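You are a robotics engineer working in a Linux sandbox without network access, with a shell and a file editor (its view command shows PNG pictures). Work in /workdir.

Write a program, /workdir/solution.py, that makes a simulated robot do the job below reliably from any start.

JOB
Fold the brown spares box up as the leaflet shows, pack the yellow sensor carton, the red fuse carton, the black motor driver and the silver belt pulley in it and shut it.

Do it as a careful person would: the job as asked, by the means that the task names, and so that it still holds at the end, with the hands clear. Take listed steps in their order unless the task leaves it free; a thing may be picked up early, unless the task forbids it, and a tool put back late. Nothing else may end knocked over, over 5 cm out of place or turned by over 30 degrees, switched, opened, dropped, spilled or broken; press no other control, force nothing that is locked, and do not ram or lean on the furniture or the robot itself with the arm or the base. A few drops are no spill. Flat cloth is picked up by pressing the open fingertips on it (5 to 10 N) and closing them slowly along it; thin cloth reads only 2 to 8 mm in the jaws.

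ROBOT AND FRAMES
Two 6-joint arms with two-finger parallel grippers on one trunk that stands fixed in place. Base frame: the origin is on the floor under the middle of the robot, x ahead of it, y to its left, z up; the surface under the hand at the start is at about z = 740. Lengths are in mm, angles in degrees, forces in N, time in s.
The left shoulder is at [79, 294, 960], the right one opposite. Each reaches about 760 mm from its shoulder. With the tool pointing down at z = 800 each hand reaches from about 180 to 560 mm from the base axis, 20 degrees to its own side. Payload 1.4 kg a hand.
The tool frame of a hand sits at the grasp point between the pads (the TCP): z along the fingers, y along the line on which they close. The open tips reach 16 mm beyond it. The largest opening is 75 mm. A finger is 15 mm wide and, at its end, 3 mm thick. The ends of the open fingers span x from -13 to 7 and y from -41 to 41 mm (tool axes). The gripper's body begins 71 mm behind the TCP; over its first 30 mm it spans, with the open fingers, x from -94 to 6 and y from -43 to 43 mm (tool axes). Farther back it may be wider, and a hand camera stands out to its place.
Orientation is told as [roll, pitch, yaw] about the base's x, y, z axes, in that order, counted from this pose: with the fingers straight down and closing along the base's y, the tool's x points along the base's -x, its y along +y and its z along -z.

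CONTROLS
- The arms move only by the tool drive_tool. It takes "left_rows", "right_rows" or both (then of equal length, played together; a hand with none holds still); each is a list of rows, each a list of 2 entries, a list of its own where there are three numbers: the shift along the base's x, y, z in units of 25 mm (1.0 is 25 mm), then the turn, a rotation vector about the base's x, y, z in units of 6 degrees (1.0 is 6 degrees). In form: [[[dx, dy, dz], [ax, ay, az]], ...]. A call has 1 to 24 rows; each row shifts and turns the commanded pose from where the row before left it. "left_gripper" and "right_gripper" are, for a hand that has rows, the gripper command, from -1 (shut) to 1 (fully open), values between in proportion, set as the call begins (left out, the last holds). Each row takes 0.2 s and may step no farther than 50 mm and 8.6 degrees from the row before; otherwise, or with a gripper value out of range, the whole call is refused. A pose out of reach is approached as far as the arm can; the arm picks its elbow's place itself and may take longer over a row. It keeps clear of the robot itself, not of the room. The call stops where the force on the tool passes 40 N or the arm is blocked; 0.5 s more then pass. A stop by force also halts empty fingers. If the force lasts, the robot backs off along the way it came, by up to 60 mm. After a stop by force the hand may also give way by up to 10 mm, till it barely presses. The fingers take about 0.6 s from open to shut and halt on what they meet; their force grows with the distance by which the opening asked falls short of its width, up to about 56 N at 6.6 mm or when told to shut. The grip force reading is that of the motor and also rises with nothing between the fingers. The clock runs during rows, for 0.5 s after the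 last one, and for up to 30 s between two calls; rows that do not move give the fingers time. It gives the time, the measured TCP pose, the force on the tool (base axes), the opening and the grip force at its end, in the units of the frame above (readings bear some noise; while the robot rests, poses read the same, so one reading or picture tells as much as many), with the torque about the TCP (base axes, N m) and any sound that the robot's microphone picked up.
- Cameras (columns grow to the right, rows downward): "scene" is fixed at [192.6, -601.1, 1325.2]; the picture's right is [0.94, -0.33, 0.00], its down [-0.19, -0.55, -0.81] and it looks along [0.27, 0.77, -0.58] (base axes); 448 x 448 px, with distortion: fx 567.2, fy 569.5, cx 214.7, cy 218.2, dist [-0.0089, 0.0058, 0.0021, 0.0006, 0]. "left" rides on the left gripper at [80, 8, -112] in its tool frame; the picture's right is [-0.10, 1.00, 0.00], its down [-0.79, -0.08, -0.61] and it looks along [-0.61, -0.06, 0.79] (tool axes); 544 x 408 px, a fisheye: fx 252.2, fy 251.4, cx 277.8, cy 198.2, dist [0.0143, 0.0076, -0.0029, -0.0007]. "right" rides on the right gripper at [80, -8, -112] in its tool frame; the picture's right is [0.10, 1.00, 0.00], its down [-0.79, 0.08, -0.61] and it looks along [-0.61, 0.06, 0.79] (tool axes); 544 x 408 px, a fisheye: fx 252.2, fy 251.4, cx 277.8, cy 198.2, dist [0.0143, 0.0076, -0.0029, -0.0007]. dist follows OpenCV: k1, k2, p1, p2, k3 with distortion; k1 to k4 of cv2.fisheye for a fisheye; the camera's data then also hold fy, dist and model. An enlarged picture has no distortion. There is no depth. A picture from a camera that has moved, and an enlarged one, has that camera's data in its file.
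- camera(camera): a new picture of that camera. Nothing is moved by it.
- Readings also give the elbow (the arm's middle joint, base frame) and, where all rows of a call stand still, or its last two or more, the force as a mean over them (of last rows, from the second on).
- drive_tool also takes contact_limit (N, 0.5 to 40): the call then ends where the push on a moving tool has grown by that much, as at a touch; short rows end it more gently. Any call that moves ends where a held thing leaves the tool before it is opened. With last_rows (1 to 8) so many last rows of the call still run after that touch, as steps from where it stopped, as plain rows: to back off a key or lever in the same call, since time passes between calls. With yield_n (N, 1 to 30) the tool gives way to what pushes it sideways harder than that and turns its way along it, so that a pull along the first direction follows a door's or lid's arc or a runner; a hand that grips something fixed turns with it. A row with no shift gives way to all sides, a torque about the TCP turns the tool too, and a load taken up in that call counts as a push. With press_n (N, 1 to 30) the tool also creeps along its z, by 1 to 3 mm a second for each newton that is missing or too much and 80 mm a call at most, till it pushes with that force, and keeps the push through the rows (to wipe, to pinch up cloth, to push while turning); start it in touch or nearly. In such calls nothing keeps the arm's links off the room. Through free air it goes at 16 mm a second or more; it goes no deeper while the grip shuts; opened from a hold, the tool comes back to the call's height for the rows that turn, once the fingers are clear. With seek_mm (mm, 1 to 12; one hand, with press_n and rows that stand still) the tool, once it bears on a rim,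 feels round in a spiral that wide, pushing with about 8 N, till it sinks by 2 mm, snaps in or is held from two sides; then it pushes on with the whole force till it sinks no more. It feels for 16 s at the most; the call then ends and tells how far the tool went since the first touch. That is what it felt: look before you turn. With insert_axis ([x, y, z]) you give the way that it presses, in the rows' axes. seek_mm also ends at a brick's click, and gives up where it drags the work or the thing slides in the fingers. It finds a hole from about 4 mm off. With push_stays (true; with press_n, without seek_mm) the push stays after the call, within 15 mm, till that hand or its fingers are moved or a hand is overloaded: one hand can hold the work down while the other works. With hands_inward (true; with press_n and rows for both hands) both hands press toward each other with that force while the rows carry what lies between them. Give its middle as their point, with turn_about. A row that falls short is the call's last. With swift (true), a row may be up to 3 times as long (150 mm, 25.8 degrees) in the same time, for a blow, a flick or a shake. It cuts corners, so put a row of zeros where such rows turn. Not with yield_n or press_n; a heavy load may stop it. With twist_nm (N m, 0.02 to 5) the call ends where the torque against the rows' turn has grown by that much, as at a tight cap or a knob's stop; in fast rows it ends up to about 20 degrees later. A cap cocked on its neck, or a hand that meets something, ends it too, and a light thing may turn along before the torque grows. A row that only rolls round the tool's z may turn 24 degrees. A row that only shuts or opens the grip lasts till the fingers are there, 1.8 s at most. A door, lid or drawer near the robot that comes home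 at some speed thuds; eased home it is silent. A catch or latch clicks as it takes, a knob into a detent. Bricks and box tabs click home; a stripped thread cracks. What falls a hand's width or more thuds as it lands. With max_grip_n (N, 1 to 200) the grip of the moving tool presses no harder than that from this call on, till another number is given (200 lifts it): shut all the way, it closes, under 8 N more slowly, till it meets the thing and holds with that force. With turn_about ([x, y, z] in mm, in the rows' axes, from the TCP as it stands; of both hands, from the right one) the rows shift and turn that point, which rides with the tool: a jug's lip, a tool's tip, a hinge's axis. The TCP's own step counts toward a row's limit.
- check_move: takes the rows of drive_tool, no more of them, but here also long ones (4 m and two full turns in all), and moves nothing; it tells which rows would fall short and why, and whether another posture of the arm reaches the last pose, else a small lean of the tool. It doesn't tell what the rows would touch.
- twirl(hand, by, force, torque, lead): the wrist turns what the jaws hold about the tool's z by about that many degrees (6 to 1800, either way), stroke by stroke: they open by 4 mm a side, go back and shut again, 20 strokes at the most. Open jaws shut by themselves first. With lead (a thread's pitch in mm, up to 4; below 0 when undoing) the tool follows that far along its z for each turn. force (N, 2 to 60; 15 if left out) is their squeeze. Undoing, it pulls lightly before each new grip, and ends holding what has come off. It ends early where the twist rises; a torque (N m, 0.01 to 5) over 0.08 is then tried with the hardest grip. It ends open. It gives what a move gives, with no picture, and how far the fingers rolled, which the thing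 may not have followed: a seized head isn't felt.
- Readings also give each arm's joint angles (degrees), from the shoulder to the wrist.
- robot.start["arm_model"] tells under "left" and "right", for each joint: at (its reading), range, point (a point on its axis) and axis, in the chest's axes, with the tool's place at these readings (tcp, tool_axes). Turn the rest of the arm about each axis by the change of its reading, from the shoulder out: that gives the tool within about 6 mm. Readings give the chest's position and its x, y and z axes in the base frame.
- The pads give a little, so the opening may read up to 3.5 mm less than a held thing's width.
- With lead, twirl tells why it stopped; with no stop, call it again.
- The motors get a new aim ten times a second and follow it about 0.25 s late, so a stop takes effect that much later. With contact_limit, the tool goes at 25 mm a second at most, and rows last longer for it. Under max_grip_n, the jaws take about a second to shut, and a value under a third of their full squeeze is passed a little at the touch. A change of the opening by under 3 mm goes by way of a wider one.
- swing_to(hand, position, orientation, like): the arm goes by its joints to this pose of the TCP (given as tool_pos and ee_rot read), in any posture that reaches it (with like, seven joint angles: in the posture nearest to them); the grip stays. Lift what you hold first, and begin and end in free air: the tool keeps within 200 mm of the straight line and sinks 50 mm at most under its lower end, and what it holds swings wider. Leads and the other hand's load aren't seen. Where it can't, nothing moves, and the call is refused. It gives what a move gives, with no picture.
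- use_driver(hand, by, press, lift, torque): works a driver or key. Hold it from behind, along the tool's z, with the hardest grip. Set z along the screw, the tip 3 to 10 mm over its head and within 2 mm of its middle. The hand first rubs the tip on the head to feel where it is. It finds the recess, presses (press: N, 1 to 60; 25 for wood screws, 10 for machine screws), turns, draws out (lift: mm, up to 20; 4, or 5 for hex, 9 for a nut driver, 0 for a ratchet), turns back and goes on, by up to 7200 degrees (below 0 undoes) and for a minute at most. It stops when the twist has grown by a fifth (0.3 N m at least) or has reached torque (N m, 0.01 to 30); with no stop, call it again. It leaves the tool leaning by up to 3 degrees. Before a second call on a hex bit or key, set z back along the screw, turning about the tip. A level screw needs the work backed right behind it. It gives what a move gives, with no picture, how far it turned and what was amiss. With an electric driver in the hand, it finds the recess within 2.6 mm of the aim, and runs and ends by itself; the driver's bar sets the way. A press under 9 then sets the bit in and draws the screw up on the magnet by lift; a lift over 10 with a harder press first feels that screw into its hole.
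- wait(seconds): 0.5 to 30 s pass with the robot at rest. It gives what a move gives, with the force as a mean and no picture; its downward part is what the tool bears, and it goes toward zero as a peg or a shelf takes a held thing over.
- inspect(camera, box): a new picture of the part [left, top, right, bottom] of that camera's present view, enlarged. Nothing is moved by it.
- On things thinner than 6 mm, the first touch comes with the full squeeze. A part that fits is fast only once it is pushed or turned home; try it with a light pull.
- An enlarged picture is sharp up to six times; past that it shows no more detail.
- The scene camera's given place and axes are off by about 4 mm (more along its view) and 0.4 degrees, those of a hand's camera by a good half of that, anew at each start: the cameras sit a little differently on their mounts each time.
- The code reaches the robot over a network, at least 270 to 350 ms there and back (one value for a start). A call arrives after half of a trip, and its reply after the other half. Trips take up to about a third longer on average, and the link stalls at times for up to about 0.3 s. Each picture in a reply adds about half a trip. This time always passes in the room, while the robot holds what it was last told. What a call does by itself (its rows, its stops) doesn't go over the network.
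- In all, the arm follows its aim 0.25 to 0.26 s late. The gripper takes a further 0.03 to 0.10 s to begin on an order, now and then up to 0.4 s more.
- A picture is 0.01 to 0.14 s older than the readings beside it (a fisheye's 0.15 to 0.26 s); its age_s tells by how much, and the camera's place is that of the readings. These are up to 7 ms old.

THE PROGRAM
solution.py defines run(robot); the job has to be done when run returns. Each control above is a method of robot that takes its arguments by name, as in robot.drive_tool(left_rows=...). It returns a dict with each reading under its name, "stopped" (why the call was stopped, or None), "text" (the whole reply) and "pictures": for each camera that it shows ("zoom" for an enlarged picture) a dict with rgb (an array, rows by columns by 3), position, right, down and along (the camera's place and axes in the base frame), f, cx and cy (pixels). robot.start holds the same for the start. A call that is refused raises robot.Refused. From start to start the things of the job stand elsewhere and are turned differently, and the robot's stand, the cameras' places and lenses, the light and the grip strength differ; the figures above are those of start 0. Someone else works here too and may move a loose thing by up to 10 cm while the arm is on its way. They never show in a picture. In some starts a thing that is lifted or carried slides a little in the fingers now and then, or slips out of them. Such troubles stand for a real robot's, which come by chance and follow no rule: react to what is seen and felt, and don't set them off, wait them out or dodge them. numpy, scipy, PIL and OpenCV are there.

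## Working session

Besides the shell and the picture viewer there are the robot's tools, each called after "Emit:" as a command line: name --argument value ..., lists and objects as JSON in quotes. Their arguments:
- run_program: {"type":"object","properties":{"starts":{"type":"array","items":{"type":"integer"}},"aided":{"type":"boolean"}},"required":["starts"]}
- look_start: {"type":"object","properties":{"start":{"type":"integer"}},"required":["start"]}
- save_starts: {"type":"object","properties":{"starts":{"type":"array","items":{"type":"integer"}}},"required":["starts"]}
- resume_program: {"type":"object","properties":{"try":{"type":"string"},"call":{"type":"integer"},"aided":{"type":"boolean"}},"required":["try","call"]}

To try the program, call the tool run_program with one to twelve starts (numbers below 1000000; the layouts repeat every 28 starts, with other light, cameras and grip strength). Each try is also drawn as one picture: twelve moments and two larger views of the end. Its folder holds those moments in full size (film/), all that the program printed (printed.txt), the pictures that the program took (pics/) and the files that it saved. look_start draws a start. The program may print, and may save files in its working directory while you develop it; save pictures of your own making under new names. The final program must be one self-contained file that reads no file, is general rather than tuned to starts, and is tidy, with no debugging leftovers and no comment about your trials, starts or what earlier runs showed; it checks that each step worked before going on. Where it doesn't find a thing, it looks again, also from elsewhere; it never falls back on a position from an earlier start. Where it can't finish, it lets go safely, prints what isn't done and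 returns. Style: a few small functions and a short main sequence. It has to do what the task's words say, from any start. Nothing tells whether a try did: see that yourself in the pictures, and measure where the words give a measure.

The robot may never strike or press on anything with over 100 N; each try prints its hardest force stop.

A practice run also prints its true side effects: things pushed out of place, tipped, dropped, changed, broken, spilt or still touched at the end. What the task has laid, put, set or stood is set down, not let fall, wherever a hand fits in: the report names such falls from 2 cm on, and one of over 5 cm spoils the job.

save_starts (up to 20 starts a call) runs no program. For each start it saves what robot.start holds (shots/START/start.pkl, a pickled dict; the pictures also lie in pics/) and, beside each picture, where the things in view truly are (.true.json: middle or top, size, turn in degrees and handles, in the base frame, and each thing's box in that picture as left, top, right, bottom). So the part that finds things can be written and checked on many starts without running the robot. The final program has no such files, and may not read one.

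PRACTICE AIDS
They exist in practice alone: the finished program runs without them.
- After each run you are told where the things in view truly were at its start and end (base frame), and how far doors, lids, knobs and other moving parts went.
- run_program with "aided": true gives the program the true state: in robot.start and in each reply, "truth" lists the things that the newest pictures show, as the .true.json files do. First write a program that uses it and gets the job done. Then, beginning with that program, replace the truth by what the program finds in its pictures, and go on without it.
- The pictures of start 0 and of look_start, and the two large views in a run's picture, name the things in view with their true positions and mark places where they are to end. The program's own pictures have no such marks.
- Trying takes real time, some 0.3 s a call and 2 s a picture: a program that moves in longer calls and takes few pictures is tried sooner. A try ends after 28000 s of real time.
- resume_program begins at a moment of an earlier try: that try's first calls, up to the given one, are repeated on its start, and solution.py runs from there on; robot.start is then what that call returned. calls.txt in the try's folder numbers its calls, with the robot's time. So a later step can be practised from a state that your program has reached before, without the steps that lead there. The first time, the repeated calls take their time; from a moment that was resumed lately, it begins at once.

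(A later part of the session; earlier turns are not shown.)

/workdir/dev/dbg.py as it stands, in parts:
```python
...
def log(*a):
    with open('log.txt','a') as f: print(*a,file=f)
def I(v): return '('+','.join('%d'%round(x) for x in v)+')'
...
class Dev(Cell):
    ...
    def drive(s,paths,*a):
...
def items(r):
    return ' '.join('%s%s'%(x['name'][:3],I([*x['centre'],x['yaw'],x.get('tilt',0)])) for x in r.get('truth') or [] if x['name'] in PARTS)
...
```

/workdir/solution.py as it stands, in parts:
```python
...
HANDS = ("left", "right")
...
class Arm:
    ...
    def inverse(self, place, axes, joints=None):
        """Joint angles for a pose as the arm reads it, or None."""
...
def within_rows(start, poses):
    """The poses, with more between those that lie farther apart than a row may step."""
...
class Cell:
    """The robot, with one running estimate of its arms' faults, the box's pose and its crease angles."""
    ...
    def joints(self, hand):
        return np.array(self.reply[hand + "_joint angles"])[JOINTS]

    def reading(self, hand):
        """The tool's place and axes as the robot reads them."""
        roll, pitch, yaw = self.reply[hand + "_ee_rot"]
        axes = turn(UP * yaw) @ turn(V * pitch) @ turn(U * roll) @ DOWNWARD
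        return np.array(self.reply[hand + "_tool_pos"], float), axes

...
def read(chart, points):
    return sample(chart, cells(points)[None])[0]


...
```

```bash
cd /workdir && cat src/e_fold.py; ls runs/108_start20 runs/108_start20/pics | head -20
```

```text
# ---------------------------------------------------------------------------- folding

CORNER = np.array([6.6, 0, 15.5])   # of the fingertips, on the camera's side
HOLD = 19
SETTING_TIME = 4                    # for which a crease is held bent, so that it springs back less


def abreast(hand, pitch, lean=0.0):
    """Jaws along u and the camera on the hand's own side, leaning to that side by pitch and toward u by lean."""
    return stance(90 * OWN_SIDE[hand], pitch, lean * OWN_SIDE[hand])


def waiting(hand, distance=100):
    """Where a hand has a good view of the box."""
    return Way((0, distance * OWN_SIDE[hand], 115), abreast(hand, 10))


def stand_by(cell):
    """Takes the open hands to either side of the box, as near as is handy for them however it lies."""
    middle = np.clip(box_frame(cell.state)[0], (360, 0, TABLE), (410, 130, TABLE))
    cell.move({hand: [waiting(hand, 155)] for hand in HANDS}, both(75), frame=(middle, np.eye(3)))


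def press_ways(spot, axes, force):
    """Ways that bring shut fingers down on a spot of the card and press it with a force."""
    touch = Way(spot, axes, CORNER)
    return [touch.shifted(max(75 - spot[2], 35) * UP), touch.shifted(13 * UP), touch.but(pace=5),
            touch.but(force=-force * UP / 2), touch.but(force=-force * UP)]


def holding(hand, lean, pitch=0):
    """Jaws along v and the camera toward the robot, leaning to the hand's own side."""
    return stance(180 + 20 * OWN_SIDE[hand], pitch, lean * OWN_SIDE[hand])


class Holder:
    """A hand that pins the card to the mat at a spot."""

    def __init__(self, hand, u, v, axes, force, height=CARD):
        self.hand, self.spot = hand, np.array([u, v, height])
        self.ways = press_ways(self.spot, axes, force)

    def hover(self):
        return {self.hand: self.ways[:1]}

    def press(self):
        return {self.hand: self.ways[1:]}

    def brace(self, force):
        return {self.hand: [self.ways[-1].but(force=self.ways[-1].force + force)]}

    def release(self):
        return {self.hand: [*self.ways[2::-1], waiting(self.hand, 155)]}


class Leaf:
    """A panel whose parent lies flat, and the hands that fold it up; lift is the force this takes at its rim,
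    push the one that makes the rim cling to a fingertip."""

    SPAN = 40

    def __init__(self, name, hand, holder, length, lift=4.0, push=7.6, pitch=33):
        self.name, self.hand, self.holder, self.length = name, hand, holder, length
        self.lift, self.push, self.pitch = lift, push, pitch
        self.outward, self.deepest = PANELS[name].outward, max(0.3 * length, 15)
        self.crease = np.cross(self.outward, UP)
        self.outer = V * np.sign(self.axes(0)[:, 1] @ self.outward)
        self.nail, self.pad = CORNER - 2.3 * self.outer, CORNER + self.SPAN / 2 * self.outer

    def axes(self, lean):
        """Jaws across the crease, leaning toward it."""
        if self.outward[0]:
            return abreast(self.hand, self.pitch, -self.outward[0] * lean)
        return stance(180, self.pitch, -self.outward[1] * lean)

    def rim(self, along, angle):
        """The lower edge of the rim at a crease angle, and the panel's direction and normal."""
        radial, normal = turn(self.crease * angle) @ self.outward, turn(self.crease * angle) @ UP
        hinge = self.outward * PANELS[self.name].hinge + np.abs(self.crease) * along + UP * CARD / 2
        return hinge + radial * self.length - normal * CARD / 2, radial, normal

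    def beside(self, along, height, lean=5, tip=CORNER, force=NO_FORCE, pace=30):
        return Way(self.rim(along, 0)[0] + 17 * self.outward + height * UP, self.axes(lean), tip, force, pace)

    def landing(self, along, lean, tip):
        """Ways that set a fingertip on the mat beside the flat panel."""
        return [*[self.beside(along, 32, lean, tip)] * 2, self.beside(along, 14, lean, tip, pace=10),
                self.beside(along, 0, lean, tip, pace=4), *[self.beside(along, 0, lean, tip, -4 * UP)] * 2]

    def land(self, cell, along, lean, tip):
        """Feels for the mat, and returns how much higher than known it lies."""
        ways = self.landing(along, lean, tip)
        cell.move({self.hand: ways}, hold=0)
        return -cell.miss(self.hand, ways[-1])[2] * UP

    def land_close(self, cell, along):
        """Sets the shut fingers on the mat close by the flat rim, and returns how much higher than known it lies."""
        raised = self.land(cell, along, 6, self.nail)
        for gap in 6, 12:
            spot = Way(self.rim(along, 0)[0] + raised + gap * self.outward, self.axes(6), self.nail, pace=5)
            above = [self.beside(along, 12, 6, self.nail)] + [spot.shifted(9 * UP)] * 2
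            cell.move({self.hand: [*above, spot.shifted(-UP, pace=4), spot.but(force=-4 * UP)]})
            if cell.miss(self.hand, spot)[2] > -CARD * 0.6:
                break
        return raised

    def pry(self, cell, along, push):
        """Pushes the flat rim toward the other hand with shut fingers, and carries it up by friction."""
        raised, rim = self.land_close(cell, along), self.rim(along, 0)[0]
        line = (self.holder.spot - rim) * [1, 1, 0]
        inward = line / -(line @ self.outward)
        ways = [Way(rim + raised - UP, self.axes(6), self.nail, push * inward - down * UP, 10) for down in (3, 3, 3, 2)]
        cell.move({self.hand: ways, **self.holder.brace(-0.8 * push * inward)})
        if cell.miss(self.hand, ways[0]) @ self.outward < 10:
            ways = []
            for angle in range(0, 43, 4):
                rim, _, normal = self.rim(along, angle)
                force = turn(self.crease * angle) @ inward * push + self.lift * min(angle / 13, 1) * normal
                ways.append(Way(rim + raised, self.axes(np.clip(angle - 14, 6, 16)), self.nail, force))
            cell.move({self.hand: ways})
        cell.move({self.hand: [self.beside(along, 40), self.beside(along, 75)], **self.holder.brace(0)})

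    def sweep(self, along, first, last, undercut):
        """Ways on which the outer finger, leaning outward, leads the raised panel round its crease."""
        flush, ways = 90 - undercut, []
        depth = np.clip(self.rim(along, first)[0][2] - 2, 4, self.deepest)
        for angle in np.linspace(first + 4, last, int(last - first) // 8 + 1):
            rim, radial, normal = self.rim(along, angle)
            reach = np.interp(angle, [flush - self.length / 3, flush + 20], [depth, self.deepest])
            force = np.interp(angle - first, [0, 35], [0.75 if first < 45 else 0.3, 1]) * normal
            force -= np.interp(angle, [25, 70], [1.25, 0]) * radial
            point = rim - reach * self.rim(along, max(angle, flush))[1]
            ways.append(Way(point, self.axes(-undercut), self.pad, force * self.lift))
        return ways

    def felt_angle(self, cell):
        """The crease's angle by the place of the outer fingertip; 0 if that cannot be on the panel."""
        tip = cell.tip(self.hand, self.pad)
        out, up = tip @ self.outward - PANELS[self.name].hinge, tip[2] - CARD / 2
        return np.arctan2(max(up, 0), out) / RAD if 14 < np.hypot(out, up) < self.length + 1 else 0

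    def flatten(self, cell, along, way):
        """Pushes the upright panel on, step by step as it gives; returns whether it got pressed on its parent."""
        force, aim = np.linalg.norm(way.force), 98
        way = way.but(axes=self.axes(-5) if self.outward[0] < 0 else way.axes, pace=8)
        for _ in range(14):
            angle = self.felt_angle(cell)
            stiffness = np.interp(angle, [90, 170], [0.07, 0.2])
            force = max(force + (aim - angle) * stiffness, 1.5)
            if angle < 55 or force > (18 if angle < 155 else 13):
                break
            aim = angle + min(18 if angle < 150 else 25, (20 - force) / stiffness)
            rim, radial, _ = self.rim(along, aim)
            steeper = np.interp(angle, [70, 100, 135, 155], [80, 115, 158, 172])
            way = way.but(point=rim - self.deepest * radial, force=force * self.rim(along, steeper)[2])
            cell.move({self.hand: [way], **self.holder.brace(3 * self.outward * np.sin(aim * RAD))}, hold=0)
        if angle > 145:
            cell.pause(SETTING_TIME)
        rim, radial, _ = self.rim(along, 120)
        back = rim - self.deepest * radial if angle > 55 else rim + 20 * UP
        cell.move({self.hand: [way.but(force=NO_FORCE, pace=30), Way(back, way.axes, way.tip)]}, hold=0)
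        return angle > 145

    def lead(self, cell, along, flat):
        """Leads the raised panel upright, or on till flat, and lets it spring back; returns whether it got there."""
        first, last = min(cell.angle(self.name), 80), 98 if flat else 92
        choices = {undercut: self.landing(along, -undercut, self.pad) + self.sweep(along, first, last, undercut)
                   for undercut in (15, 10, 5, 0)}
        undercut = cell.feasible(self.hand, choices)
        ways, start = self.sweep(along, first, last, undercut), self.rim(along, first)[0]
        if start[2] > self.deepest + 12:
            outside, height = start + 17 * self.outward, start[2] - self.deepest - 4
            entry = [Way(outside + 20 * UP, ways[0].axes, self.pad)] * 2
        else:
            outside, entry = self.rim(along, 0)[0] + 17 * self.outward, []
            height = self.land(cell, along, -undercut, self.pad)[2] + np.clip(start[2] - 6, 1, 4)
        entry += [Way(np.r_[outside[:2], height], ways[0].axes, self.pad, pace=12)] * 2
        entry += [entry[-1].but(point=np.r_[start[:2], height] - 5 * self.outward, pace=5)]
        wedging = np.interp(first, [25, 60], [1, 0]) * (-1.25 * self.lift * self.outward - UP)
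        entry += [entry[-1].but(force=wedging)] * 2
        cell.move({self.hand: entry + ways, **self.holder.brace(3 * self.outward)})
        done = not flat or self.flatten(cell, along, ways[-1])
        away = ways[-1].shifted(35 * self.outward + 25 * UP, force=NO_FORCE)
        cell.move({self.hand: [away, self.beside(along, 75)], **self.holder.brace(0)})
        return done

    def fold_up(self, cell, pry_at, along, rest):
        """Folds the panel, again and again until it stays up at about its angle of rest."""
        hand, holder, flat = self.hand, self.holder, rest > 90
        cell.move({hand: [self.beside(pry_at, 75)], **holder.hover()}, both(0))
        cell.look(holder.hand, leeway=3)
        cell.move(holder.press())
        cell.look(hand, leeway=5)
        leads = 0
        for push in np.array([1, 1.15, 0.88, 1.08, 0.95, 1.15]) * self.push:
            if cell.angle(self.name) < 12:
                cell.move({}, {hand: 0}, hold=2)
                self.pry(cell, pry_at, push)
                cell.expect(self.name, 10, 7)
                cell.look(hand, leeway=8)
                if self.rim(along, cell.angle(self.name))[0][2] < 3:
                    continue
            cell.move({}, {hand: self.SPAN}, hold=2)
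            done, leads = self.lead(cell, along, flat), leads + 1
            for name in NAMES:
                if PANELS[name].parent == self.name:
                    cell.expect(name, -40 * done if flat else 22, 12)
            cell.look(hand, [self.name], leeway=6)
            if cell.angle(self.name) > rest - 14 and (done or leads > 1):
                return cell.expect(self.name, rest if flat else cell.angle(self.name), 4)
        raise Trouble(f"the {self.name} does not come up")


def raise_side(cell, sign):
    hand = "left" if sign > 0 else "right"
    own, holder = OWN_SIDE[hand], OTHER[hand]
    holder = Holder(holder, -44 if sign > 0 else 33, -26 * own, holding(holder, 29), HOLD)
    side = "far" if sign > 0 else "near"
    Leaf(side + " side", hand, holder, 50.5).fold_up(cell, 0, 20 * own, 93)
    cell.move(holder.release())


def on_panel(cell, name, point, angles):
    """Box-frame place of a point of a panel, and the panel's turn, were some creases at other angles."""
    turns, shifts = folded([angles.get(crease, cell.angle(crease)) for crease in NAMES])
    k = NAMES.index(name)
    return turns[k] @ point + shifts[k], turns[k]


def ear_ways(cell, name, hand, azimuth, first, last):
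    """Ways on which the jaws twist an ear in, holding its side wall upright, and ease it back to where it will rest."""
    sign, end = np.sign(PANELS[name].outline[0])
    reach = 42 if azimuth * end > 0 else 33
    ways = []
    for angle in *np.linspace(first, last, 11), 0.8 * last, 0.6 * last - 4:
        angles = {name: min(angle, 146), PANELS[name].parent: 90}
        point = on_panel(cell, name, (sign * 110, end * (73 + reach), CARD / 2), angles)[0]
        lean = turn(U * OWN_SIDE[hand] * np.interp(angle, [10, 70], [-14, 0])) @ turn(V * -6 * sign)
        ways.append(Way(point, lean @ stance(azimuth + sign * end * angle)))
    return ways


def turn_ear_in(cell, name, hand):
    """Takes an ear loosely between the fingers and twists it in as far as the wrist goes."""
    sign, end = np.sign(PANELS[name].outline[0])
    lasts = [last for last in (154, 144, 134, 64, 52, 40, 28) if last > cell.angle(name) + 45]
    choices = {(last, ahead, azimuth): ear_ways(cell, name, hand, azimuth, cell.angle(name) + ahead, last)
               for last in lasts for ahead in (0, 12, 24) for azimuth in (90, -90)}
    ways = choices[cell.feasible(hand, choices)]
    top = on_panel(cell, name, (sign * 124, end * 110, CARD / 2), {})[0]
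    start, rest = ways[0].but(point=np.r_[top[:2], ways[0].point[2]]), ways[-1]
    cell.move({hand: [start.shifted(42 * UP)] * 2 + [start.but(pace=14)]}, {hand: 46})
    cell.move({}, {hand: 7}, hold=2)
    cell.move({hand: [ways[0].but(pace=6), *ways[1:-2]]})
    cell.pause(SETTING_TIME)
    cell.move({hand: ways[-2:]}, hold=0)
    cell.move({hand: [rest, rest, rest.shifted(40 * UP, pace=20), waiting(hand)]}, {hand: 30})


def pinch_ear(cell, name):
    """Pushes a back ear on and pinches it flat against its side wall, so that it stays clear of the back wall."""
    sign = np.sign(PANELS[name].outline[0][0])
    leaning = 45 * max(np.cos(cell.angle(PANELS[name].parent) * RAD), 0)

    def astride(u, v, height=32, pace=8):
        return Way((sign * (u + leaning), v, height), abreast("right", 26), (-6, 0, 15.5), pace=pace)

    behind = -88 - 35 * max(np.cos(cell.angle(name) * RAD), 0)
    way_in = [astride(71, behind, 80, 30)] * 2 + [astride(71, behind, pace=14), astride(71, -46)]
    way_out = [astride(71, -46, pace=4), astride(71, -85), astride(71, -85, 80, 20), waiting("right")]
    cell.move({"right": way_in}, {"right": 44})
    cell.move({"right": [astride(82, -44, pace=4)]}, {"right": 0}, hold=3)
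    cell.pause(SETTING_TIME)
    cell.move({"right": way_out}, {"right": 44})


def turn_ears_in(cell, end):
    worker = "left" if end == "front" else "right"
    holder = Holder(OTHER[worker], 0, 162 if end == "back" else -170, abreast(OTHER[worker], 22), 16)
    cell.move({worker: [waiting(worker)], **holder.hover()}, {holder.hand: 0})
    cell.move(holder.press())
    names = [f"{side} {end} ear" for side in ("far", "near")]
    cell.look(worker, names, leeway=5)
    for name in names:
        for _ in range(4):
            if cell.angle(name) > 62:
                break
            turn_ear_in(cell, name, worker)
            cell.expect(PANELS[name].parent, cell.angle(PANELS[name].parent), 5)
            cell.look(worker, [name])
        else:
            if cell.angle(name) < 50:
                raise Trouble(f"the {name} does not turn in")
        if end == "back":
            pinch_ear(cell, name)
            cell.expect(name, 102, 5)
    cell.move(holder.release())


def rolled(wall, top, inner):
    return {"front wall": wall, "wall top": top, "inner wall": inner}


def roll_over(cell, leaf):
    """Rolls the inner wall over the ears with one finger, the other backing the front wall; returns whether it went."""
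    first, bent = cell.angle("front wall"), cell.angle("wall top") + cell.angle("inner wall")

    def rolling(span, wall, over, inward, down):
        over = max(over, bent - 10)
        spot = 0, 134.3 + np.interp(over, [90, 135], [27, 32]), 0
        point = on_panel(cell, "inner wall", spot, rolled(wall, over * 0.6, over * 0.4))[0]
        axes = leaf.axes(np.interp(over, [80, 135], [-26, -10]))
        return Way(point, axes, CORNER - (span / 2 + 1.5) * leaf.outer, -inward * V - down * UP, 9)

    def backing(span, wall, push):
        point, axes = on_panel(cell, "front wall", (0, 116, 0), {"front wall": wall})
        return Way(point, leaf.axes(-26), CORNER + span / 2 * leaf.outer, push * axes[:, 2], 9)

    if bent < 75:
        span, stages = 50, [(first, 0, 0.5, -0.5), (70, 0, 1, -0.3), (88, 3, 1.2, 0), (91, 25, 2.4, 1.1),
                            (91, 48, 3.1, 2.8), (91, 66, 2.5, 4.2), (90, 80, 1.5, 5), (89, 95, 1.5, 6)]
        ways = [rolling(span, *stage) for stage in stages]
    else:
        span, stages = 66, zip(np.linspace(first, 90, 6), np.linspace(0.5, 5.5, 6))
        ways = [backing(span, *stage) for stage in stages]
    outside = ways[0].shifted(32 * V, force=NO_FORCE, pace=30)
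    cell.move({leaf.hand: [outside.shifted(25 * UP), outside]}, {leaf.hand: span})
    cell.move({leaf.hand: ways}, hold=0)
    ways = [rolling(35, 90, *stage) for stage in [(95, 3, 6), (110, 2.5, 7), (125, 2, 7), (138, 1.5, 7)]]
    cell.move({leaf.hand: ways}, {leaf.hand: 35}, hold=0)
    return np.abs(cell.miss(leaf.hand, ways[-1])[1:]).max() < 16


def pinch_roll(cell, leaf):
    """Squeezes the roll shut, then rubs the inner wall down with a light grip until its tabs click into their slots."""
    hand, clicks = leaf.hand, cell.clicks

    def astride(v, height, lean, down=0):
        return Way((0, v, height), leaf.axes(lean), CORNER, -down * UP, 3)

    cell.move({hand: [astride(66, 21, 0, 3).but(pace=5)]}, {hand: 25})
    cell.move(leaf.holder.release())
    for squeeze in (11, 16, 8, 13):
        cell.move({hand: [astride(67, 12, 6, 3), astride(67, 12, 6)]}, {hand: 30}, hold=2, max_grip_n=200)
        cell.move({hand: [astride(75, 16, 4)]}, {hand: 0}, hold=3)
        cell.move({hand: [astride(73, 16, 0, 3)]}, {hand: 0}, hold=2, max_grip_n=squeeze)
        cell.move({hand: [astride(75, 12, 8, 12), astride(78, 7, 18, 17)]}, hold=3)
        cell.move({hand: [astride(73, 10, 4)]}, hold=0)
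        if cell.clicks >= clicks + 2:
            break


def press_roll(cell, hand):
    """Presses on the rolled wall's top, which seats the tabs."""
    ways = press_ways(np.array([0, 77, WALL]), abreast(hand, 0), 22)
    cell.move({hand: ways[:1]}, {hand: 6})
    cell.move({hand: ways[1:]}, hold=3)
    cell.move({hand: [*ways[2::-1], waiting(hand)]})


def front_stands(cell, clicked=False):
    """Looks down on the front wall: does it stand rolled over, or how far has it sprung back?"""
    sprung = [rolled(wall, top, inner) for wall in range(0, 66, 5) for top in (3, 25, 50) for inner in (0, 22, 45, 68)]
    cell.move({"left": [Way((-20, 50, 110), stance(180, 10))], "right": [waiting("right", 155)]}, {"left": 75}, hold=2)
    cell.look("left", leeway=8, shapes=[rolled(90, 85, 95)] + ([] if clicked else sprung))
    return clicked or cell.angle("front wall") > 78


def roll_front(cell):
    holder = Holder("right", 0, -32, abreast("right", 36), 18)
    leaf = Leaf("front wall", "left", holder, 105.3, 2.3, 7.3, 15)
    if cell.angle("front wall") < 22:
        cell.expect("front wall", cell.angle("front wall") + cell.angle("wall top") / 2)
        cell.expect("wall top", 0, 3)
        leaf.fold_up(cell, 0, 0, 36)
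    else:
        cell.move({"left": [waiting("left", 155)], **holder.hover()}, {"right": 0})
        cell.move(holder.press())
        cell.look("left", leeway=3)
    if roll_over(cell, leaf):
        pinch_roll(cell, leaf)
    else:
        cell.move({"left": [Way((0, 80, 85), leaf.axes(-10), CORNER, pace=15)]})
        cell.move(holder.release())
    free = Way((0, 75, cell.tip("left", CORNER)[2]), leaf.axes(2), CORNER)
    cell.move({"left": [free] * 3 + [free.but(point=(0, 75, 90))]}, {"left": 75}, hold=0, max_grip_n=200)


def raise_front(cell):
    clicks = cell.clicks
    if cell.angle("front wall") < 5 or not front_stands(cell):
        roll_front(cell)
        if not front_stands(cell, cell.clicks >= clicks + 2):
            raise Trouble("the front wall's tabs do not hold")
    for name in "far side", "near side", "far front ear", "near front ear", "front wall":
        cell.expect(name, 90, 1)
    if cell.clicks < clicks + 2:
        press_roll(cell, "left")


def raise_wing(cell, sign):
    if sign > 0:
        name, pitch, holder = "far wing", 33, Holder("left", -40, -182, holding("left", 29), HOLD)
    else:
        name, pitch, holder = "near wing", 18, Holder("left", 40, -170, holding("left", 29, -10), HOLD)
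    Leaf(name, "right", holder, 42.8, push=7, pitch=pitch).fold_up(cell, -205, -225, 102)
    cell.move(holder.release())


def raise_flap(cell):
    holder = Holder("left", -10, -175, holding("left", 25), HOLD)
    Leaf("flap", "right", holder, 41.2, 4.6, 9.4, 15).fold_up(cell, 0, 0, 102)
    cell.move(holder.release())
runs/108_start20:
calls.txt
film
film.png
pics
printed.txt
solution.py

runs/108_start20/pics:
000_left.json
000_left.png
000_right.json
000_right.png
000_scene.json
000_scene.png
003_left.json
003_left.png
004_right.json
004_right.png
007_left.json
```

```bash
cd /workdir && for s in 19 20 21; do echo == $s; awk '{printf "%s:%s%s ", $1, int($2), substr($4,1,2)} ' runs/108_start$s/calls.txt | tr ' ' '\n' | grep -n -B22 -m3 "sw" | tail -23 | cut -d- -f2 | tr '\n' ' '; echo; done; cat dev/full_solution.py; cat dev/dbg.py; nproc; uptime
```

```text
== 19
174:409dr 175:412dr 176:412ca 177:414dr 178:417dr 179:422dr 180:425dr 181:425ca 182:427dr 183:432dr 184:435dr 185:436dr 186:437dr 187:439dr 188:441dr 189:442dr 190:444dr 191:450dr 192:453dr 193:456dr 194:459dr 195:463dr 196:196:464sw 
== 20
232:544dr 233:546dr 234:550dr 235:552dr 236:552ca 237:554dr 238:558dr 239:563dr 240:565dr 241:565ca 242:568dr 243:573dr 244:576dr 245:578dr 246:580dr 247:582dr 248:583dr 249:585dr 250:588dr 251:591dr 252:594dr 253:598dr 254:254:599sw 
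== 21
73:149dr 74:151dr 75:151ca 76:152ca 77:157dr 78:157ca 79:160dr 80:160ca 81:161dr 82:164dr 83:167dr 84:170dr 85:173dr 86:176dr 87:176ca 88:177dr 89:181dr 90:182dr 91:184dr 92:186dr 93:189dr 94:192dr 95:95:194sw 
import sys; sys.path.insert(0,'/workdir/dev')
from dbg import *
def run(robot): full(robot)
import pickle, time, re, numpy as np, cv2
from core import *
import core
np.set_printoptions(precision=1,suppress=True,linewidth=200)
def log(*a):
    with open('log.txt','a') as f: print(*a,file=f)
def I(v): return '('+','.join('%d'%round(x) for x in v)+')'
def overlay(view,state,path=None,scale=1.5):
    im=cv2.resize(view.lens['rgb'][...,::-1],None,fx=scale,fy=scale)
    for y in view.pixels(placed(state,RIM[0],RIM[2])[0]): cv2.circle(im,tuple(int(c) for c in (y+.5)*scale),0,(255,255,0),-1)
    if path: cv2.imwrite(path,im)
    return im
def short(n): return ''.join(w[0] for w in n.replace('right','near').replace('left','far').replace('lid wing','g').replace('wing','g').replace('lid flap','flap').split()).upper()
class Dev(Cell):
    trace=False; n=0
    def truth(s,r):
        t=r.get('truth') or []; last=s.__dict__.setdefault('last',{}); out=[]
        for x in t:
            if 'now' in x and 'spares' in x['name']:
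                k=short(x['name'][17:])
                if abs(x['now']-last.get(k,0))>1.9: last[k]=x['now']; out.append('%s=%.0f'%(k,x['now']))
            elif x['name']=='brown spares box':
                p=np.array([*x['centre'],(x['yaw']%360)-180,x['tilt']])
                if np.abs(p-last.get('pose',0)).max()>1.9: last['pose']=p; out.append(I(p))
        return ' '.join(out)
    def move(s,ways,gaps=None,hold=1,frame=None,**kw):
        if s.trace and len(ways)==1:
            (h,ws),=ways.items()
            if len(ws)>s.trace:
                for i in range(0,len(ws),s.trace): s.move({h:ws[i:i+s.trace]},gaps,0,frame)
                return
        try: Cell.move(s,ways,gaps,hold,frame,**kw)
        except Trouble as e:
            log('TROUBLE',e,[l[:200] for l in s.reply['text'].split('\n') if 'short' in l]); raise
        o,F=frame or box_frame(s.state); o2,F2=box_frame(s.state)
        snd=[]
        log('t%.0f'%s.reply['t'],*['%s%se%s%s'%(h[0],I(w[-1].point),I(s.tip(h,w[-1].tip,frame)-w[-1].point),(' g%.2g'%s.gap(h) if .5<s.gap(h)<74 else '')+(' b%.1f'%s.borne(h) if s.arms[h].spring.any() else '')) for h,w in ways.items() if len(w)],s.truth(s.reply),*snd)
    def drive(s,paths,*a):
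        ends={h:(within_rows(s.arms[h].command,p)[:24] or [s.arms[h].command])[-1] for h,p in paths.items()}
        try: r=Cell.drive(s,paths,*a)
        finally:
            st=s.reply['stopped'] or ''
            for h,e in ends.items():
                if s.arms[h].spring.any() or st:
                    p,R=s.reading(h); q=s.arms[h].inverse(*e,s.joints(h))
                    with open('stretch.txt','a') as f: print('t%.0f'%s.reply['t'],h[0],'%.0f %.1f'%(np.linalg.norm(e[0]-p),np.linalg.norm(turn_of(e[1]@R.T))),None if q is None else I(q-s.joints(h)),I(s.joints(h)),I(s.reply[h+'_force']),len(paths[h]),st[:60],file=f)
        if s.reply['stopped']: log('[blocked]' if 'blocked' in s.reply['stopped'] else '[left tool]')
        for l in s.reply['text'].split('\n'):
            if re.search('sound|heard|click|thud',l): log('SOUND',l[:150],[k for k in s.reply if 'sound' in k])
        return r
    def update(s,hand,view,guess,leeway):
        b=s.state.copy(); Cell.update(s,hand,view,guess,leeway); s.n+=1
        overlay(view,s.state,'pics/fit%03d.jpg'%s.n)
        log(' L%d'%s.n,hand[0],view.agreeing,I(s.state[POSE]),*['%s=%.0f'%(short(n),a) for n,a,o in zip(NAMES,s.state[ANGLES],s.__dict__.setdefault('seen',np.zeros(len(NAMES)))) if abs(a-o)>1.9]); s.seen=s.state[ANGLES].copy()
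        return view
    def zoom(s,pt=(0,0,20),half=170):
        o,F=box_frame(s.state); pic=s.scene; d=o+F@pt-pic['position']; z=d@pic['along']
        x=d@pic['right']/z*pic['f']+pic['cx']; y=d@pic['down']/z*pic['f']+pic['cy']; k=half/z*pic['f']
        r=s.robot.inspect(camera='scene',box=[int(max(0,x-k)),int(max(0,y-k)),int(min(448,x+k)),int(min(448,y+k))]); log('  zoom',s.truth(r))
    def borne(self, hand):
        arm = self.arms[hand]
        return (arm.joints + arm.spring - self.joints(hand)) * SERVO @ arm.spring / (arm.spring * SERVO @ arm.spring)
    def snap(s,h): log('  snap',s.truth(s.robot.camera(camera=h)))
    def keep(s,name):
        s.ncalls=s.robot.n
        pickle.dump({k:v for k,v in s.__dict__.items() if k not in('robot','reply')},open(name+'.pkl','wb')); log('KEEP',name,'call',s.robot.n)
class Count:
    def __init__(s,r): s.r=r; s.n=0; s.start=r.start; s.Refused=r.Refused
    def __getattr__(s,k):
        def f(**kw):
            out=getattr(s.r,k)(**kw); s.n+=1; return out
        return f
def cell_for(robot,path=None,n0=0):
    robot=Count(robot)
    import os; os.makedirs('pics',exist_ok=True)
    if path is None:
        c=Dev(robot); c.scene={k:v for k,v in robot.start['pictures']['scene'].items() if k!='rgb'}; return c
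    import glob; r,n=path.split('/'); r=r if '_' in r else r+'_*'
    c=Dev.__new__(Dev); c.__dict__.update(pickle.load(open(glob.glob(f'/workdir/runs/{r}/{n}.pkl')[0],'rb'))); c.robot=robot; c.reply=robot.start; c.n=0; c.trace=False; c.clicks=0; c.carried=None; [a.__dict__.setdefault('adrift',False) for a in c.arms.values()]; [a.limits.__setitem__((2,0),LEAST_ELBOW) for a in c.arms.values()]; robot.n=getattr(c,'ncalls',n0)
    return c
def true_tip(c,h,tip):
    """tip place from the hand's picture, the box taken as known"""
    keep=c.state.copy(),c.doubt.copy()
    view=View(c.robot.camera(camera=h)['pictures'][h],c.arms[h].cast)
    c.doubt=np.eye(len(c.state))*1e-4; c.forget(FAULTS[h][REMAINDER],0,[15,15,15,5,5,5])
    best=None
    for dz in (0,10,20):
        for dx in (-10,0,10):
            g=c.state.copy(); g[FAULTS[h][REMAINDER]]=[dx,0,dz,0,0,0]; f=c.fit(h,view,g,0)
            if best is None or f.agreeing>best.agreeing: best=f
    c.aim_camera(h,view,best.state); c.n+=1; overlay(view,best.state,'pics/fit%03d.jpg'%c.n)
    p,R=c.arms[h].true_pose(c.joints(h),best.state[FAULTS[h]]); o,F=box_frame(c.state)
    out='cam%d %s rem%s'%(best.agreeing,I((p+R@tip-o)@F),best.state[FAULTS[h][REMAINDER]].round(1))
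    c.state,c.doubt=keep
    return out
def play(c,h):
    """true less read joint angles from the hand's picture, beyond the model, and the gravity loads"""
    keep=c.state.copy(),c.doubt.copy(); arm=c.arms[h]
    view=View(c.robot.camera(camera=h)['pictures'][h],arm.cast)
    c.doubt=np.eye(len(c.state))*1e-4; c.forget(FAULTS[h][REMAINDER],0,[1.5,1.5,1.5,.1,.1,.1]); k=FAULTS[h][:6]; c.forget(k,c.state[k],[.3,.4,.4,6,6,3])
    best=None
    for a in (0,3,-3,6):
        for b in (0,3,-3):
            g=c.state.copy(); g[k[3]]+=a; g[k[4]]+=b; f=c.fit(h,view,g,0)
            if best is None or f.agreeing>best.agreeing: best=f
    q=c.joints(h); place,axes,rates,piv=arm.forward(q); m=place-axes@[44,0,100]
    loads=np.array([np.cross(m-piv[j],-0.0118*UP)@rates[3:,j] for j in (3,4,5)])
    out=best.agreeing,(best.state-keep[0])[k],loads,q-arm.joints
    c.state,c.doubt=keep
    return out
core.print=lambda *a: log('PRINT',*a)
def items(r):
    return ' '.join('%s%s'%(x['name'][:3],I([*x['centre'],x['yaw'],x.get('tilt',0)])) for x in r.get('truth') or [] if x['name'] in PARTS)
_watch=Table.watch
def watch(s,views):
    b={k:v.copy() for k,v in s.parts.items()}; _watch(s,views)
    log('  W',*['%s%s'%(k[:3],I(v)) for k,v in s.parts.items() if k not in b or np.abs(v-b[k])[:2].max()>2])
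Table.watch=watch
_truth=Dev.truth
def truth2(s,r):
    out=_truth(s,r); last=s.last
    for x in r.get('truth') or []:
        if x['name'] in PARTS:
            p=np.array([*x['centre'],x['yaw'],x.get('tilt',0)])
            if np.abs(p-last.get(x['name'],0)).max()>1.9: last[x['name']]=p; out+=' '+x['name'][:3]+I(p)
    return out
Dev.truth=truth2
def full(robot,path=None,first=0,last=99):
    c=cell_for(robot,path)
    try:
        if not hasattr(c,'table'): c.table=attempt(c,survey); c.keep('s')
        for k,(name,stage,*step) in enumerate(job(c.table)):
            if first<=k<=last:
                log('STEP',k,name)
                attempt(c,*step,room=stage and (c.table,stage)); c.zoom(); c.keep('k%d'%k)
        stand_by(c)
    except (Trouble,robot.Refused) as e: log('GAVE UP',e)
    return c
2
 13:41:40 up  1:29,  0 users,  load average: 0.02, 0.09, 0.08
```

```bash
cd /workdir && grep -h "short" runs/*/log.txt runs/*/printed.txt | grep -v "^Trouble\|PRINT" | cut -c1-330 | tail -20
```

```text
RuntimeError: short
    raise Trouble(self.reply["stopped"] or "a move fell short")
core.Trouble: a move fell short
    raise Trouble(self.reply["stopped"] or "a move fell short")
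core.Trouble: a move fell short
    raise Trouble(self.reply["stopped"] or "a move fell short")
    raise Trouble(self.reply["stopped"] or "a move fell short")
core.Trouble: a move fell short
    raise Trouble(self.reply["stopped"] or "a move fell short")
    raise Trouble(self.reply["stopped"] or "a move fell short")
    raise Trouble(self.reply["stopped"] or "a move fell short")
    raise Trouble(self.reply["stopped"] or "a move fell short")
    raise Trouble(stopped or "a move fell short")
core.Trouble: a move fell short
    raise Trouble(stopped or "a move fell short")
    raise Trouble(stopped or "a move fell short")
    raise Trouble(stopped or "a move fell short")
    raise Trouble(stopped or "a move fell short")
    raise Trouble("a move fell short")
core.Trouble: a move fell short
```

```bash
cd /workdir && grep -H "short by" runs/*/log.txt runs/*/printed.txt | cut -c1-400 | tail -12; python3 - <<'E'
s=open('dev/dbg.py').read()
s=s.replace("""        try: r=Cell.drive(s,paths,*a)
        finally:
""","""        starts={h:s.arms[h].command for h in paths}; q0={h:s.joints(h) for h in HANDS}
        try: r=Cell.drive(s,paths,*a)
        finally:
            if 'short by' in s.reply['text'] or 'passed its limit' in (s.reply['stopped'] or ''):
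                log('SHORT call',s.robot.n,[l[:500] for l in s.reply['text'].split('\\n') if 'short' in l or 'limit' in l])
                for h in HANDS: log('   ',h,'q0',I(q0[h]),'q',I(s.joints(h)),'pos',I(s.reading(h)[0]),'F',I(s.reply[h+'_force']))
                for h,p in paths.items():
                    q=q0[h]; out=[]
                    for e in [starts[h]]+within_rows(starts[h],p)[:24]:
                        q=s.arms[h].inverse(*e,q); out.append(I(e[0])+(I(q) if q is not None else '-'))
                    log('   rows',h,*out)
""")
open('dev/dbg.py','w').write(s)
E
cp dev/full_solution.py solution.py
```

```text
runs/094_start32/log.txt:TROUBLE a move fell short ["left hand out of reach, approached as far as the arm can: row 8 (row 8: the arm would meet the robot's body; short by 4.0 mm and 1.0 degrees)"]
runs/094_start32/log.txt:TROUBLE a move fell short ["left hand out of reach, approached as far as the arm can: row 4 (row 4: the arm would meet the robot's body; short by 5.0 mm and 0.0 degrees)"]
runs/094_start32/log.txt:TROUBLE a move fell short ["left hand out of reach, approached as far as the arm can: row 4 (row 4: the arm would meet the robot's body; short by 3.0 mm and 0.0 degrees)"]
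runs/095_start33/log.txt:TROUBLE a move fell short ['right hand out of reach, approached as far as the arm can: row 4 (row 4: the arm would meet the other arm; short by 13.0 mm and 0.0 degrees)']
runs/095_start33/log.txt:TROUBLE a move fell short ['left hand out of reach, approached as far as the arm can: row 1 (row 1: the arm would meet the other arm; short by 4.0 mm and 0.0 degrees)']
runs/095_start33/log.txt:TROUBLE a move fell short ['right hand out of reach, approached as far as the arm can: row 8 (row 8: the arm would meet the other arm; short by 7.0 mm and 0.0 degrees)']
runs/095_start33/log.txt:TROUBLE a move fell short ['left hand out of reach, approached as far as the arm can: row 1 (row 1: the arm would meet the other arm; short by 15.0 mm and 1.0 degrees)']
runs/095_start33/log.txt:TROUBLE a move fell short ['left hand out of reach, approached as far as the arm can: row 1 (row 1: the arm would meet the other arm; short by 9.0 mm and 0.0 degrees)']
runs/095_start34/log.txt:TROUBLE a move fell short ['right hand out of reach, approached as far as the arm can: row 2 (row 2: the arm would meet the other arm; short by 8.0 mm and 0.0 degrees)']
runs/096_start35/log.txt:TROUBLE a move fell short ["right hand out of reach, approached as far as the arm can: row 8 (row 8: the arm would meet the robot's body; short by 15.0 mm and 3.0 degrees)"]
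runs/096_start35/log.txt:TROUBLE a move fell short ['right hand out of reach, approached as far as the arm can: row 6 (row 6: the arm would meet the other arm; short by 3.0 mm and 0.0 degrees)']
runs/004_start9/printed.txt:{'stopped': None, 'text': 'left hand would fall short: row 3, 4 (row 3: joint 6 at its end (1 is at the shoulder); short by 3.0 mm and 93.0 degrees; no clear posture reaches the last pose from here)', 'left hand would fall short': 'row 3, 4 (row 3: joint 6 at its end (1 is at the shoulder); short by 3.0 mm and 93.0 degrees; no clear posture reaches the last pose from he
```

Emit:
run_program --starts '[19,20,21]' --aided true

```text
start 19: the program ran to its end; ended at 1055 s after 462 calls; force stops 0; side effects: none; picture: runs/109_start19/film.png
truly, at the start (base frame, mm): brown spares box middle [416.0, 80.0, 741.0], turned 174.0 degrees; yellow sensor carton middle [625.0, 171.0, 750.0], turned 166.0 degrees; brown spares box inside top [415.0, 79.0, 743.0], turned 174.0 degrees; red fuse carton middle [631.0, 46.0, 750.0], turned -90.0 degrees; black motor driver middle [611.0, -39.0, 749.0], turned -137.0 degrees; silver belt pulley middle [569.0, -194.0, 750.0], turned 176.0 degrees; brown spares box right front ear middle [318.0, 194.0, 741.0], turned to -0.0 degrees (shut 90.0, open 0.0); brown spares box front wall middle [427.0, 182.0, 741.0], turned to -0.0 degrees (shut 90.0, open 0.0); brown spares box wall top middle [430.0, 211.0, 741.0], turned to -0.0 degrees (shut 90.0, open 0.0); brown spares box inner wall middle [433.0, 239.0, 741.0], turned to -0.0 degrees (shut 90.0, open 0.0); brown spares box right side middle [306.0, 92.0, 741.0], turned to -0.0 degrees (shut 90.0, open 0.0); brown spares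 box right lid wing middle [295.0, -110.0, 741.0], turned to 0.0 degrees (shut 90.0, open 0.0); brown spares box lid middle [394.0, -118.0, 741.0], turned to 0.0 degrees (shut 90.0, open 0.0); brown spares box lid flap middle [384.0, -209.0, 741.0], turned to 0.0 degrees (shut 90.0, open 0.0); brown spares box right back ear middle [296.0, -9.0, 741.0], turned to 0.0 degrees (shut 90.0, open 0.0); brown spares box back wall middle [404.0, -21.0, 741.0], turned to -0.0 degrees (shut 90.0, open 0.0)
truly, at the end (base frame, mm): brown spares box middle [413.0, 58.0, 741.0], turned 179.0 degrees; brown spares box inside top [413.0, 56.0, 743.0], turned 179.0 degrees; brown spares box wall top middle [414.0, 132.0, 793.0], turned to 81.9 degrees (shut 90.0, open 0.0); brown spares box front wall middle [414.0, 135.0, 767.0], turned to 89.5 degrees (shut 90.0, open 0.0); brown spares box inner wall middle [414.0, 128.0, 768.0], turned to 97.2 degrees (shut 90.0, open 0.0); brown spares box back wall middle [412.0, -19.0, 767.0], turned to 87.9 degrees (shut 90.0, open 0.0); brown spares box lid flap middle [414.0, 123.0, 765.0], turned to 85.1 degrees (shut 90.0, open 0.0); brown spares box right back ear middle [356.0, -13.0, 767.0], turned to 91.7 degrees (shut 90.0, open 0.0); brown spares box lid middle [413.0, 51.0, 789.0], turned to 94.7 degrees (shut 90.0, open 0.0); brown spares box left lid wing middle [488.0, 52.0, 770.0], turned to 102.2 degrees (shut 90.0, open 0.0); brown spares box right lid wing middle [337.0, 55.0, 770.0], turned to 102.1 degrees (shut 90.0, open 0.0); brown spares box right side middle [329.0, 59.0, 767.0], turned to 89.9 degrees (shut 90.0, open 0.0); brown spares box left side middle [497.0, 57.0, 767.0], turned to 89.8 degrees (shut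 90.0, open 0.0); yellow lead middle [460.0, -392.0, 743.0]; yellow lead middle [460.0, -432.0, 743.0]; yellow plug middle [617.0, -391.0, 746.0], turned -90.0 degrees
truly, parts that move: brown spares box right front ear turns from 90 (shut) to 0 (open) degrees: -0 at the start, -74.4 to 145.6 on the way, 89.6 at the end; brown spares box front wall turns from 90 (shut) to 0 (open) degrees: -0 at the start, -0.5 to 90.5 on the way, 89.5 at the end; brown spares box wall top turns from 90 (shut) to 0 (open) degrees: -0 at the start, -0.4 to 98.3 on the way, 81.9 at the end; brown spares box inner wall turns from 90 (shut) to 0 (open) degrees: -0 at the start, -1.7 to 108.1 on the way, 97.2 at the end; brown spares box right side turns from 90 (shut) to 0 (open) degrees: -0 at the start, -0 to 159.7 on the way, 89.9 at the end; brown spares box right lid wing turns from 90 (shut) to 0 (open) degrees: 0 at the start, 0 to 172 on the way, 102.1 at the end; brown spares box lid turns from 90 (shut) to 0 (open) degrees: 0 at the start, -0.2 to 94.8 on the way, 94.7 at the end; brown spares box lid flap turns from 90 (shut) to 0 (open) degrees: 0 at the start, 0 to 172 on the way, 85.1 at the end

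start 20: the program ran to its end; ended at 1104 s after 482 calls; force stops 0; side effects: none; picture: runs/109_start20/film.png
truly, at the start (base frame, mm): brown spares box middle [365.0, 19.0, 741.0], turned 153.0 degrees; yellow sensor carton middle [574.0, 256.0, 750.0], turned 117.0 degrees; brown spares box inside top [364.0, 18.0, 743.0], turned 153.0 degrees; red fuse carton middle [563.0, 110.0, 750.0], turned -57.0 degrees; black motor driver middle [573.0, -118.0, 749.0], turned 139.0 degrees; silver belt pulley middle [440.0, -230.0, 750.0], turned -51.0 degrees; brown spares box left lid wing middle [361.0, -206.0, 741.0], turned to 0.0 degrees (shut 90.0, open 0.0); brown spares box left back ear middle [416.0, -121.0, 741.0], turned to 0.0 degrees (shut 90.0, open 0.0); brown spares box lid middle [274.0, -158.0, 741.0], turned to 0.0 degrees (shut 90.0, open 0.0); brown spares box back wall middle [318.0, -72.0, 741.0], turned to -0.0 degrees (shut 90.0, open 0.0); brown spares box right front ear middle [314.0, 161.0, 741.0], turned to -0.0 degrees (shut 90.0, open 0.0); brown spares box lid flap middle [232.0, -240.0, 741.0], turned to 0.0 degrees (shut 90.0, open 0.0); brown spares box right side middle [267.0, 70.0, 741.0], turned to -0.0 degrees (shut 90.0, open 0.0); brown spares box left side middle [463.0, -31.0, 741.0], turned to -0.0 degrees (shut 90.0, open 0.0); brown spares box right lid wing middle [184.0, -115.0, 741.0], turned to 0.0 degrees (shut 90.0, open 0.0); brown spares box front wall middle [412.0, 110.0, 741.0], turned to -0.0 degrees (shut 90.0, open 0.0)
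truly, at the end (base frame, mm): brown spares box middle [404.0, 59.0, 741.0], turned 178.0 degrees; brown spares box wall top middle [406.0, 133.0, 793.0], turned to 81.7 degrees (shut 90.0, open 0.0); brown spares box front wall middle [406.0, 136.0, 767.0], turned to 89.5 degrees (shut 90.0, open 0.0); brown spares box inner wall middle [406.0, 129.0, 768.0], turned to 97.5 degrees (shut 90.0, open 0.0); brown spares box back wall middle [402.0, -18.0, 767.0], turned to 88.1 degrees (shut 90.0, open 0.0); brown spares box lid flap middle [406.0, 125.0, 766.0], turned to 85.9 degrees (shut 90.0, open 0.0); brown spares box right back ear middle [347.0, -11.0, 767.0], turned to 92.7 degrees (shut 90.0, open 0.0); brown spares box lid middle [404.0, 53.0, 790.0], turned to 94.0 degrees (shut 90.0, open 0.0); brown spares box right lid wing middle [329.0, 57.0, 771.0], turned to 102.2 degrees (shut 90.0, open 0.0); brown spares box left lid wing middle [479.0, 53.0, 771.0], turned to 102.2 degrees (shut 90.0, open 0.0); brown spares box right side middle [320.0, 62.0, 767.0], turned to 90.0 degrees (shut 90.0, open 0.0); brown spares box left side middle [488.0, 57.0, 767.0], turned to 89.8 degrees (shut 90.0, open 0.0); leaflet middle [746.0, 15.0, 873.0], turned -84.0 degrees; yellow lead middle [410.0, -442.0, 743.0]; yellow plug middle [567.0, -441.0, 746.0], turned -90.0 degrees; yellow lead middle [410.0, -482.0, 743.0]
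truly, parts that move: brown spares box left lid wing turns from 90 (shut) to 0 (open) degrees: 0 at the start, 0 to 172 on the way, 102.2 at the end; brown spares box left back ear turns from 90 (shut) to 0 (open) degrees: 0 at the start, -20.8 to 172 on the way, 93.5 at the end; brown spares box lid turns from 90 (shut) to 0 (open) degrees: 0 at the start, -0.2 to 94 on the way, 94 at the end; brown spares box back wall turns from 90 (shut) to 0 (open) degrees: -0 at the start, -1.1 to 90.7 on the way, 88.1 at the end; brown spares box right front ear turns from 90 (shut) to 0 (open) degrees: -0 at the start, -74.1 to 143.9 on the way, 89.6 at the end; brown spares box lid flap turns from 90 (shut) to 0 (open) degrees: 0 at the start, 0 to 172 on the way, 85.9 at the end; brown spares box right side turns from 90 (shut) to 0 (open) degrees: -0 at the start, -0 to 159.6 on the way, 90 at the end; brown spares box left side turns from 90 (shut) to 0 (open) degrees: -0 at the start, -0 to 144.2 on the way, 89.8 at the end

start 21: the program ran to its end; ended at 1152 s after 529 calls; force stops 0; side effects: none; picture: runs/109_start21/film.png
truly, at the start (base frame, mm): brown spares box middle [282.0, 43.0, 741.0], turned -163.0 degrees; yellow sensor carton middle [517.0, 126.0, 750.0], turned 108.0 degrees; brown spares box inside top [282.0, 41.0, 743.0], turned -163.0 degrees; red fuse carton middle [467.0, 233.0, 750.0], turned 5.0 degrees; black motor driver middle [519.0, -34.0, 749.0], turned 73.0 degrees; silver belt pulley middle [527.0, -157.0, 750.0], turned -88.0 degrees; brown spares box left front ear middle [357.0, 173.0, 741.0], turned to -0.0 degrees (shut 90.0, open 0.0); brown spares box wall top middle [244.0, 169.0, 741.0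], turned to -0.0 degrees (shut 90.0, open 0.0); brown spares box inner wall middle [236.0, 196.0, 741.0], turned to -0.0 degrees (shut 90.0, open 0.0); brown spares box front wall middle [252.0, 141.0, 741.0], turned to -0.0 degrees (shut 90.0, open 0.0); brown spares box left side middle [387.0, 75.0, 741.0], turned to -0.0 degrees (shut 90.0, open 0.0); yellow plug middle [203.0, -431.0, 746.0], turned -90.0 degrees; yellow plug middle [203.0, -471.0, 746.0], turned -90.0 degrees; yellow plug middle [203.0, -391.0, 746.0], turned -90.0 degrees; yellow lead middle [360.0, -432.0, 743.0]; yellow lead middle [360.0, -472.0, 743.0]
truly, at the end (base frame, mm): brown spares box middle [400.0, 58.0, 741.0], turned 180.0 degrees; brown spares box wall top middle [401.0, 132.0, 793.0], turned to 81.6 degrees (shut 90.0, open 0.0); brown spares box front wall middle [401.0, 135.0, 767.0], turned to 89.5 degrees (shut 90.0, open 0.0); brown spares box back wall middle [400.0, -19.0, 767.0], turned to 87.9 degrees (shut 90.0, open 0.0); brown spares box inner wall middle [401.0, 128.0, 768.0], turned to 97.5 degrees (shut 90.0, open 0.0); brown spares box lid flap middle [401.0, 123.0, 768.0], turned to 86.1 degrees (shut 90.0, open 0.0); brown spares box right back ear middle [344.0, -14.0, 767.0], turned to 92.1 degrees (shut 90.0, open 0.0); brown spares box lid middle [400.0, 51.0, 791.0], turned to 93.7 degrees (shut 90.0, open 0.0); brown spares box left lid wing middle [476.0, 53.0, 771.0], turned to 102.1 degrees (shut 90.0, open 0.0); brown spares box right lid wing middle [325.0, 54.0, 771.0], turned to 102.1 degrees (shut 90.0, open 0.0); brown spares box right side middle [316.0, 59.0, 767.0], turned to 89.7 degrees (shut 90.0, open 0.0); brown spares box left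 side middle [484.0, 57.0, 767.0], turned to 89.7 degrees (shut 90.0, open 0.0); leaflet middle [684.0, 40.0, 873.0], turned -90.0 degrees; yellow lead middle [360.0, -392.0, 743.0]; yellow plug middle [517.0, -391.0, 746.0], turned -90.0 degrees; yellow lead middle [360.0, -432.0, 743.0]
truly, parts that move: brown spares box left front ear turns from 90 (shut) to 0 (open) degrees: -0 at the start, -75.4 to 147.1 on the way, 89.6 at the end; brown spares box wall top turns from 90 (shut) to 0 (open) degrees: -0 at the start, -0.3 to 98.2 on the way, 81.6 at the end; brown spares box inner wall turns from 90 (shut) to 0 (open) degrees: -0 at the start, -1.8 to 111.3 on the way, 97.5 at the end; brown spares box front wall turns from 90 (shut) to 0 (open) degrees: -0 at the start, -2.2 to 90.6 on the way, 89.5 at the end; brown spares box left side turns from 90 (shut) to 0 (open) degrees: -0 at the start, -0 to 160.1 on the way, 89.7 at the end; brown spares box right front ear turns from 90 (shut) to 0 (open) degrees: -0 at the start, -74.4 to 145.6 on the way, 89.9 at the end; brown spares box lid turns from 90 (shut) to 0 (open) degrees: 0 at the start, -0.2 to 93.7 on the way, 93.7 at the end; brown spares box back wall turns from 90 (shut) to 0 (open) degrees: -0 at the start, -1.9 to 90.6 on the way, 87.9 at the end
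```

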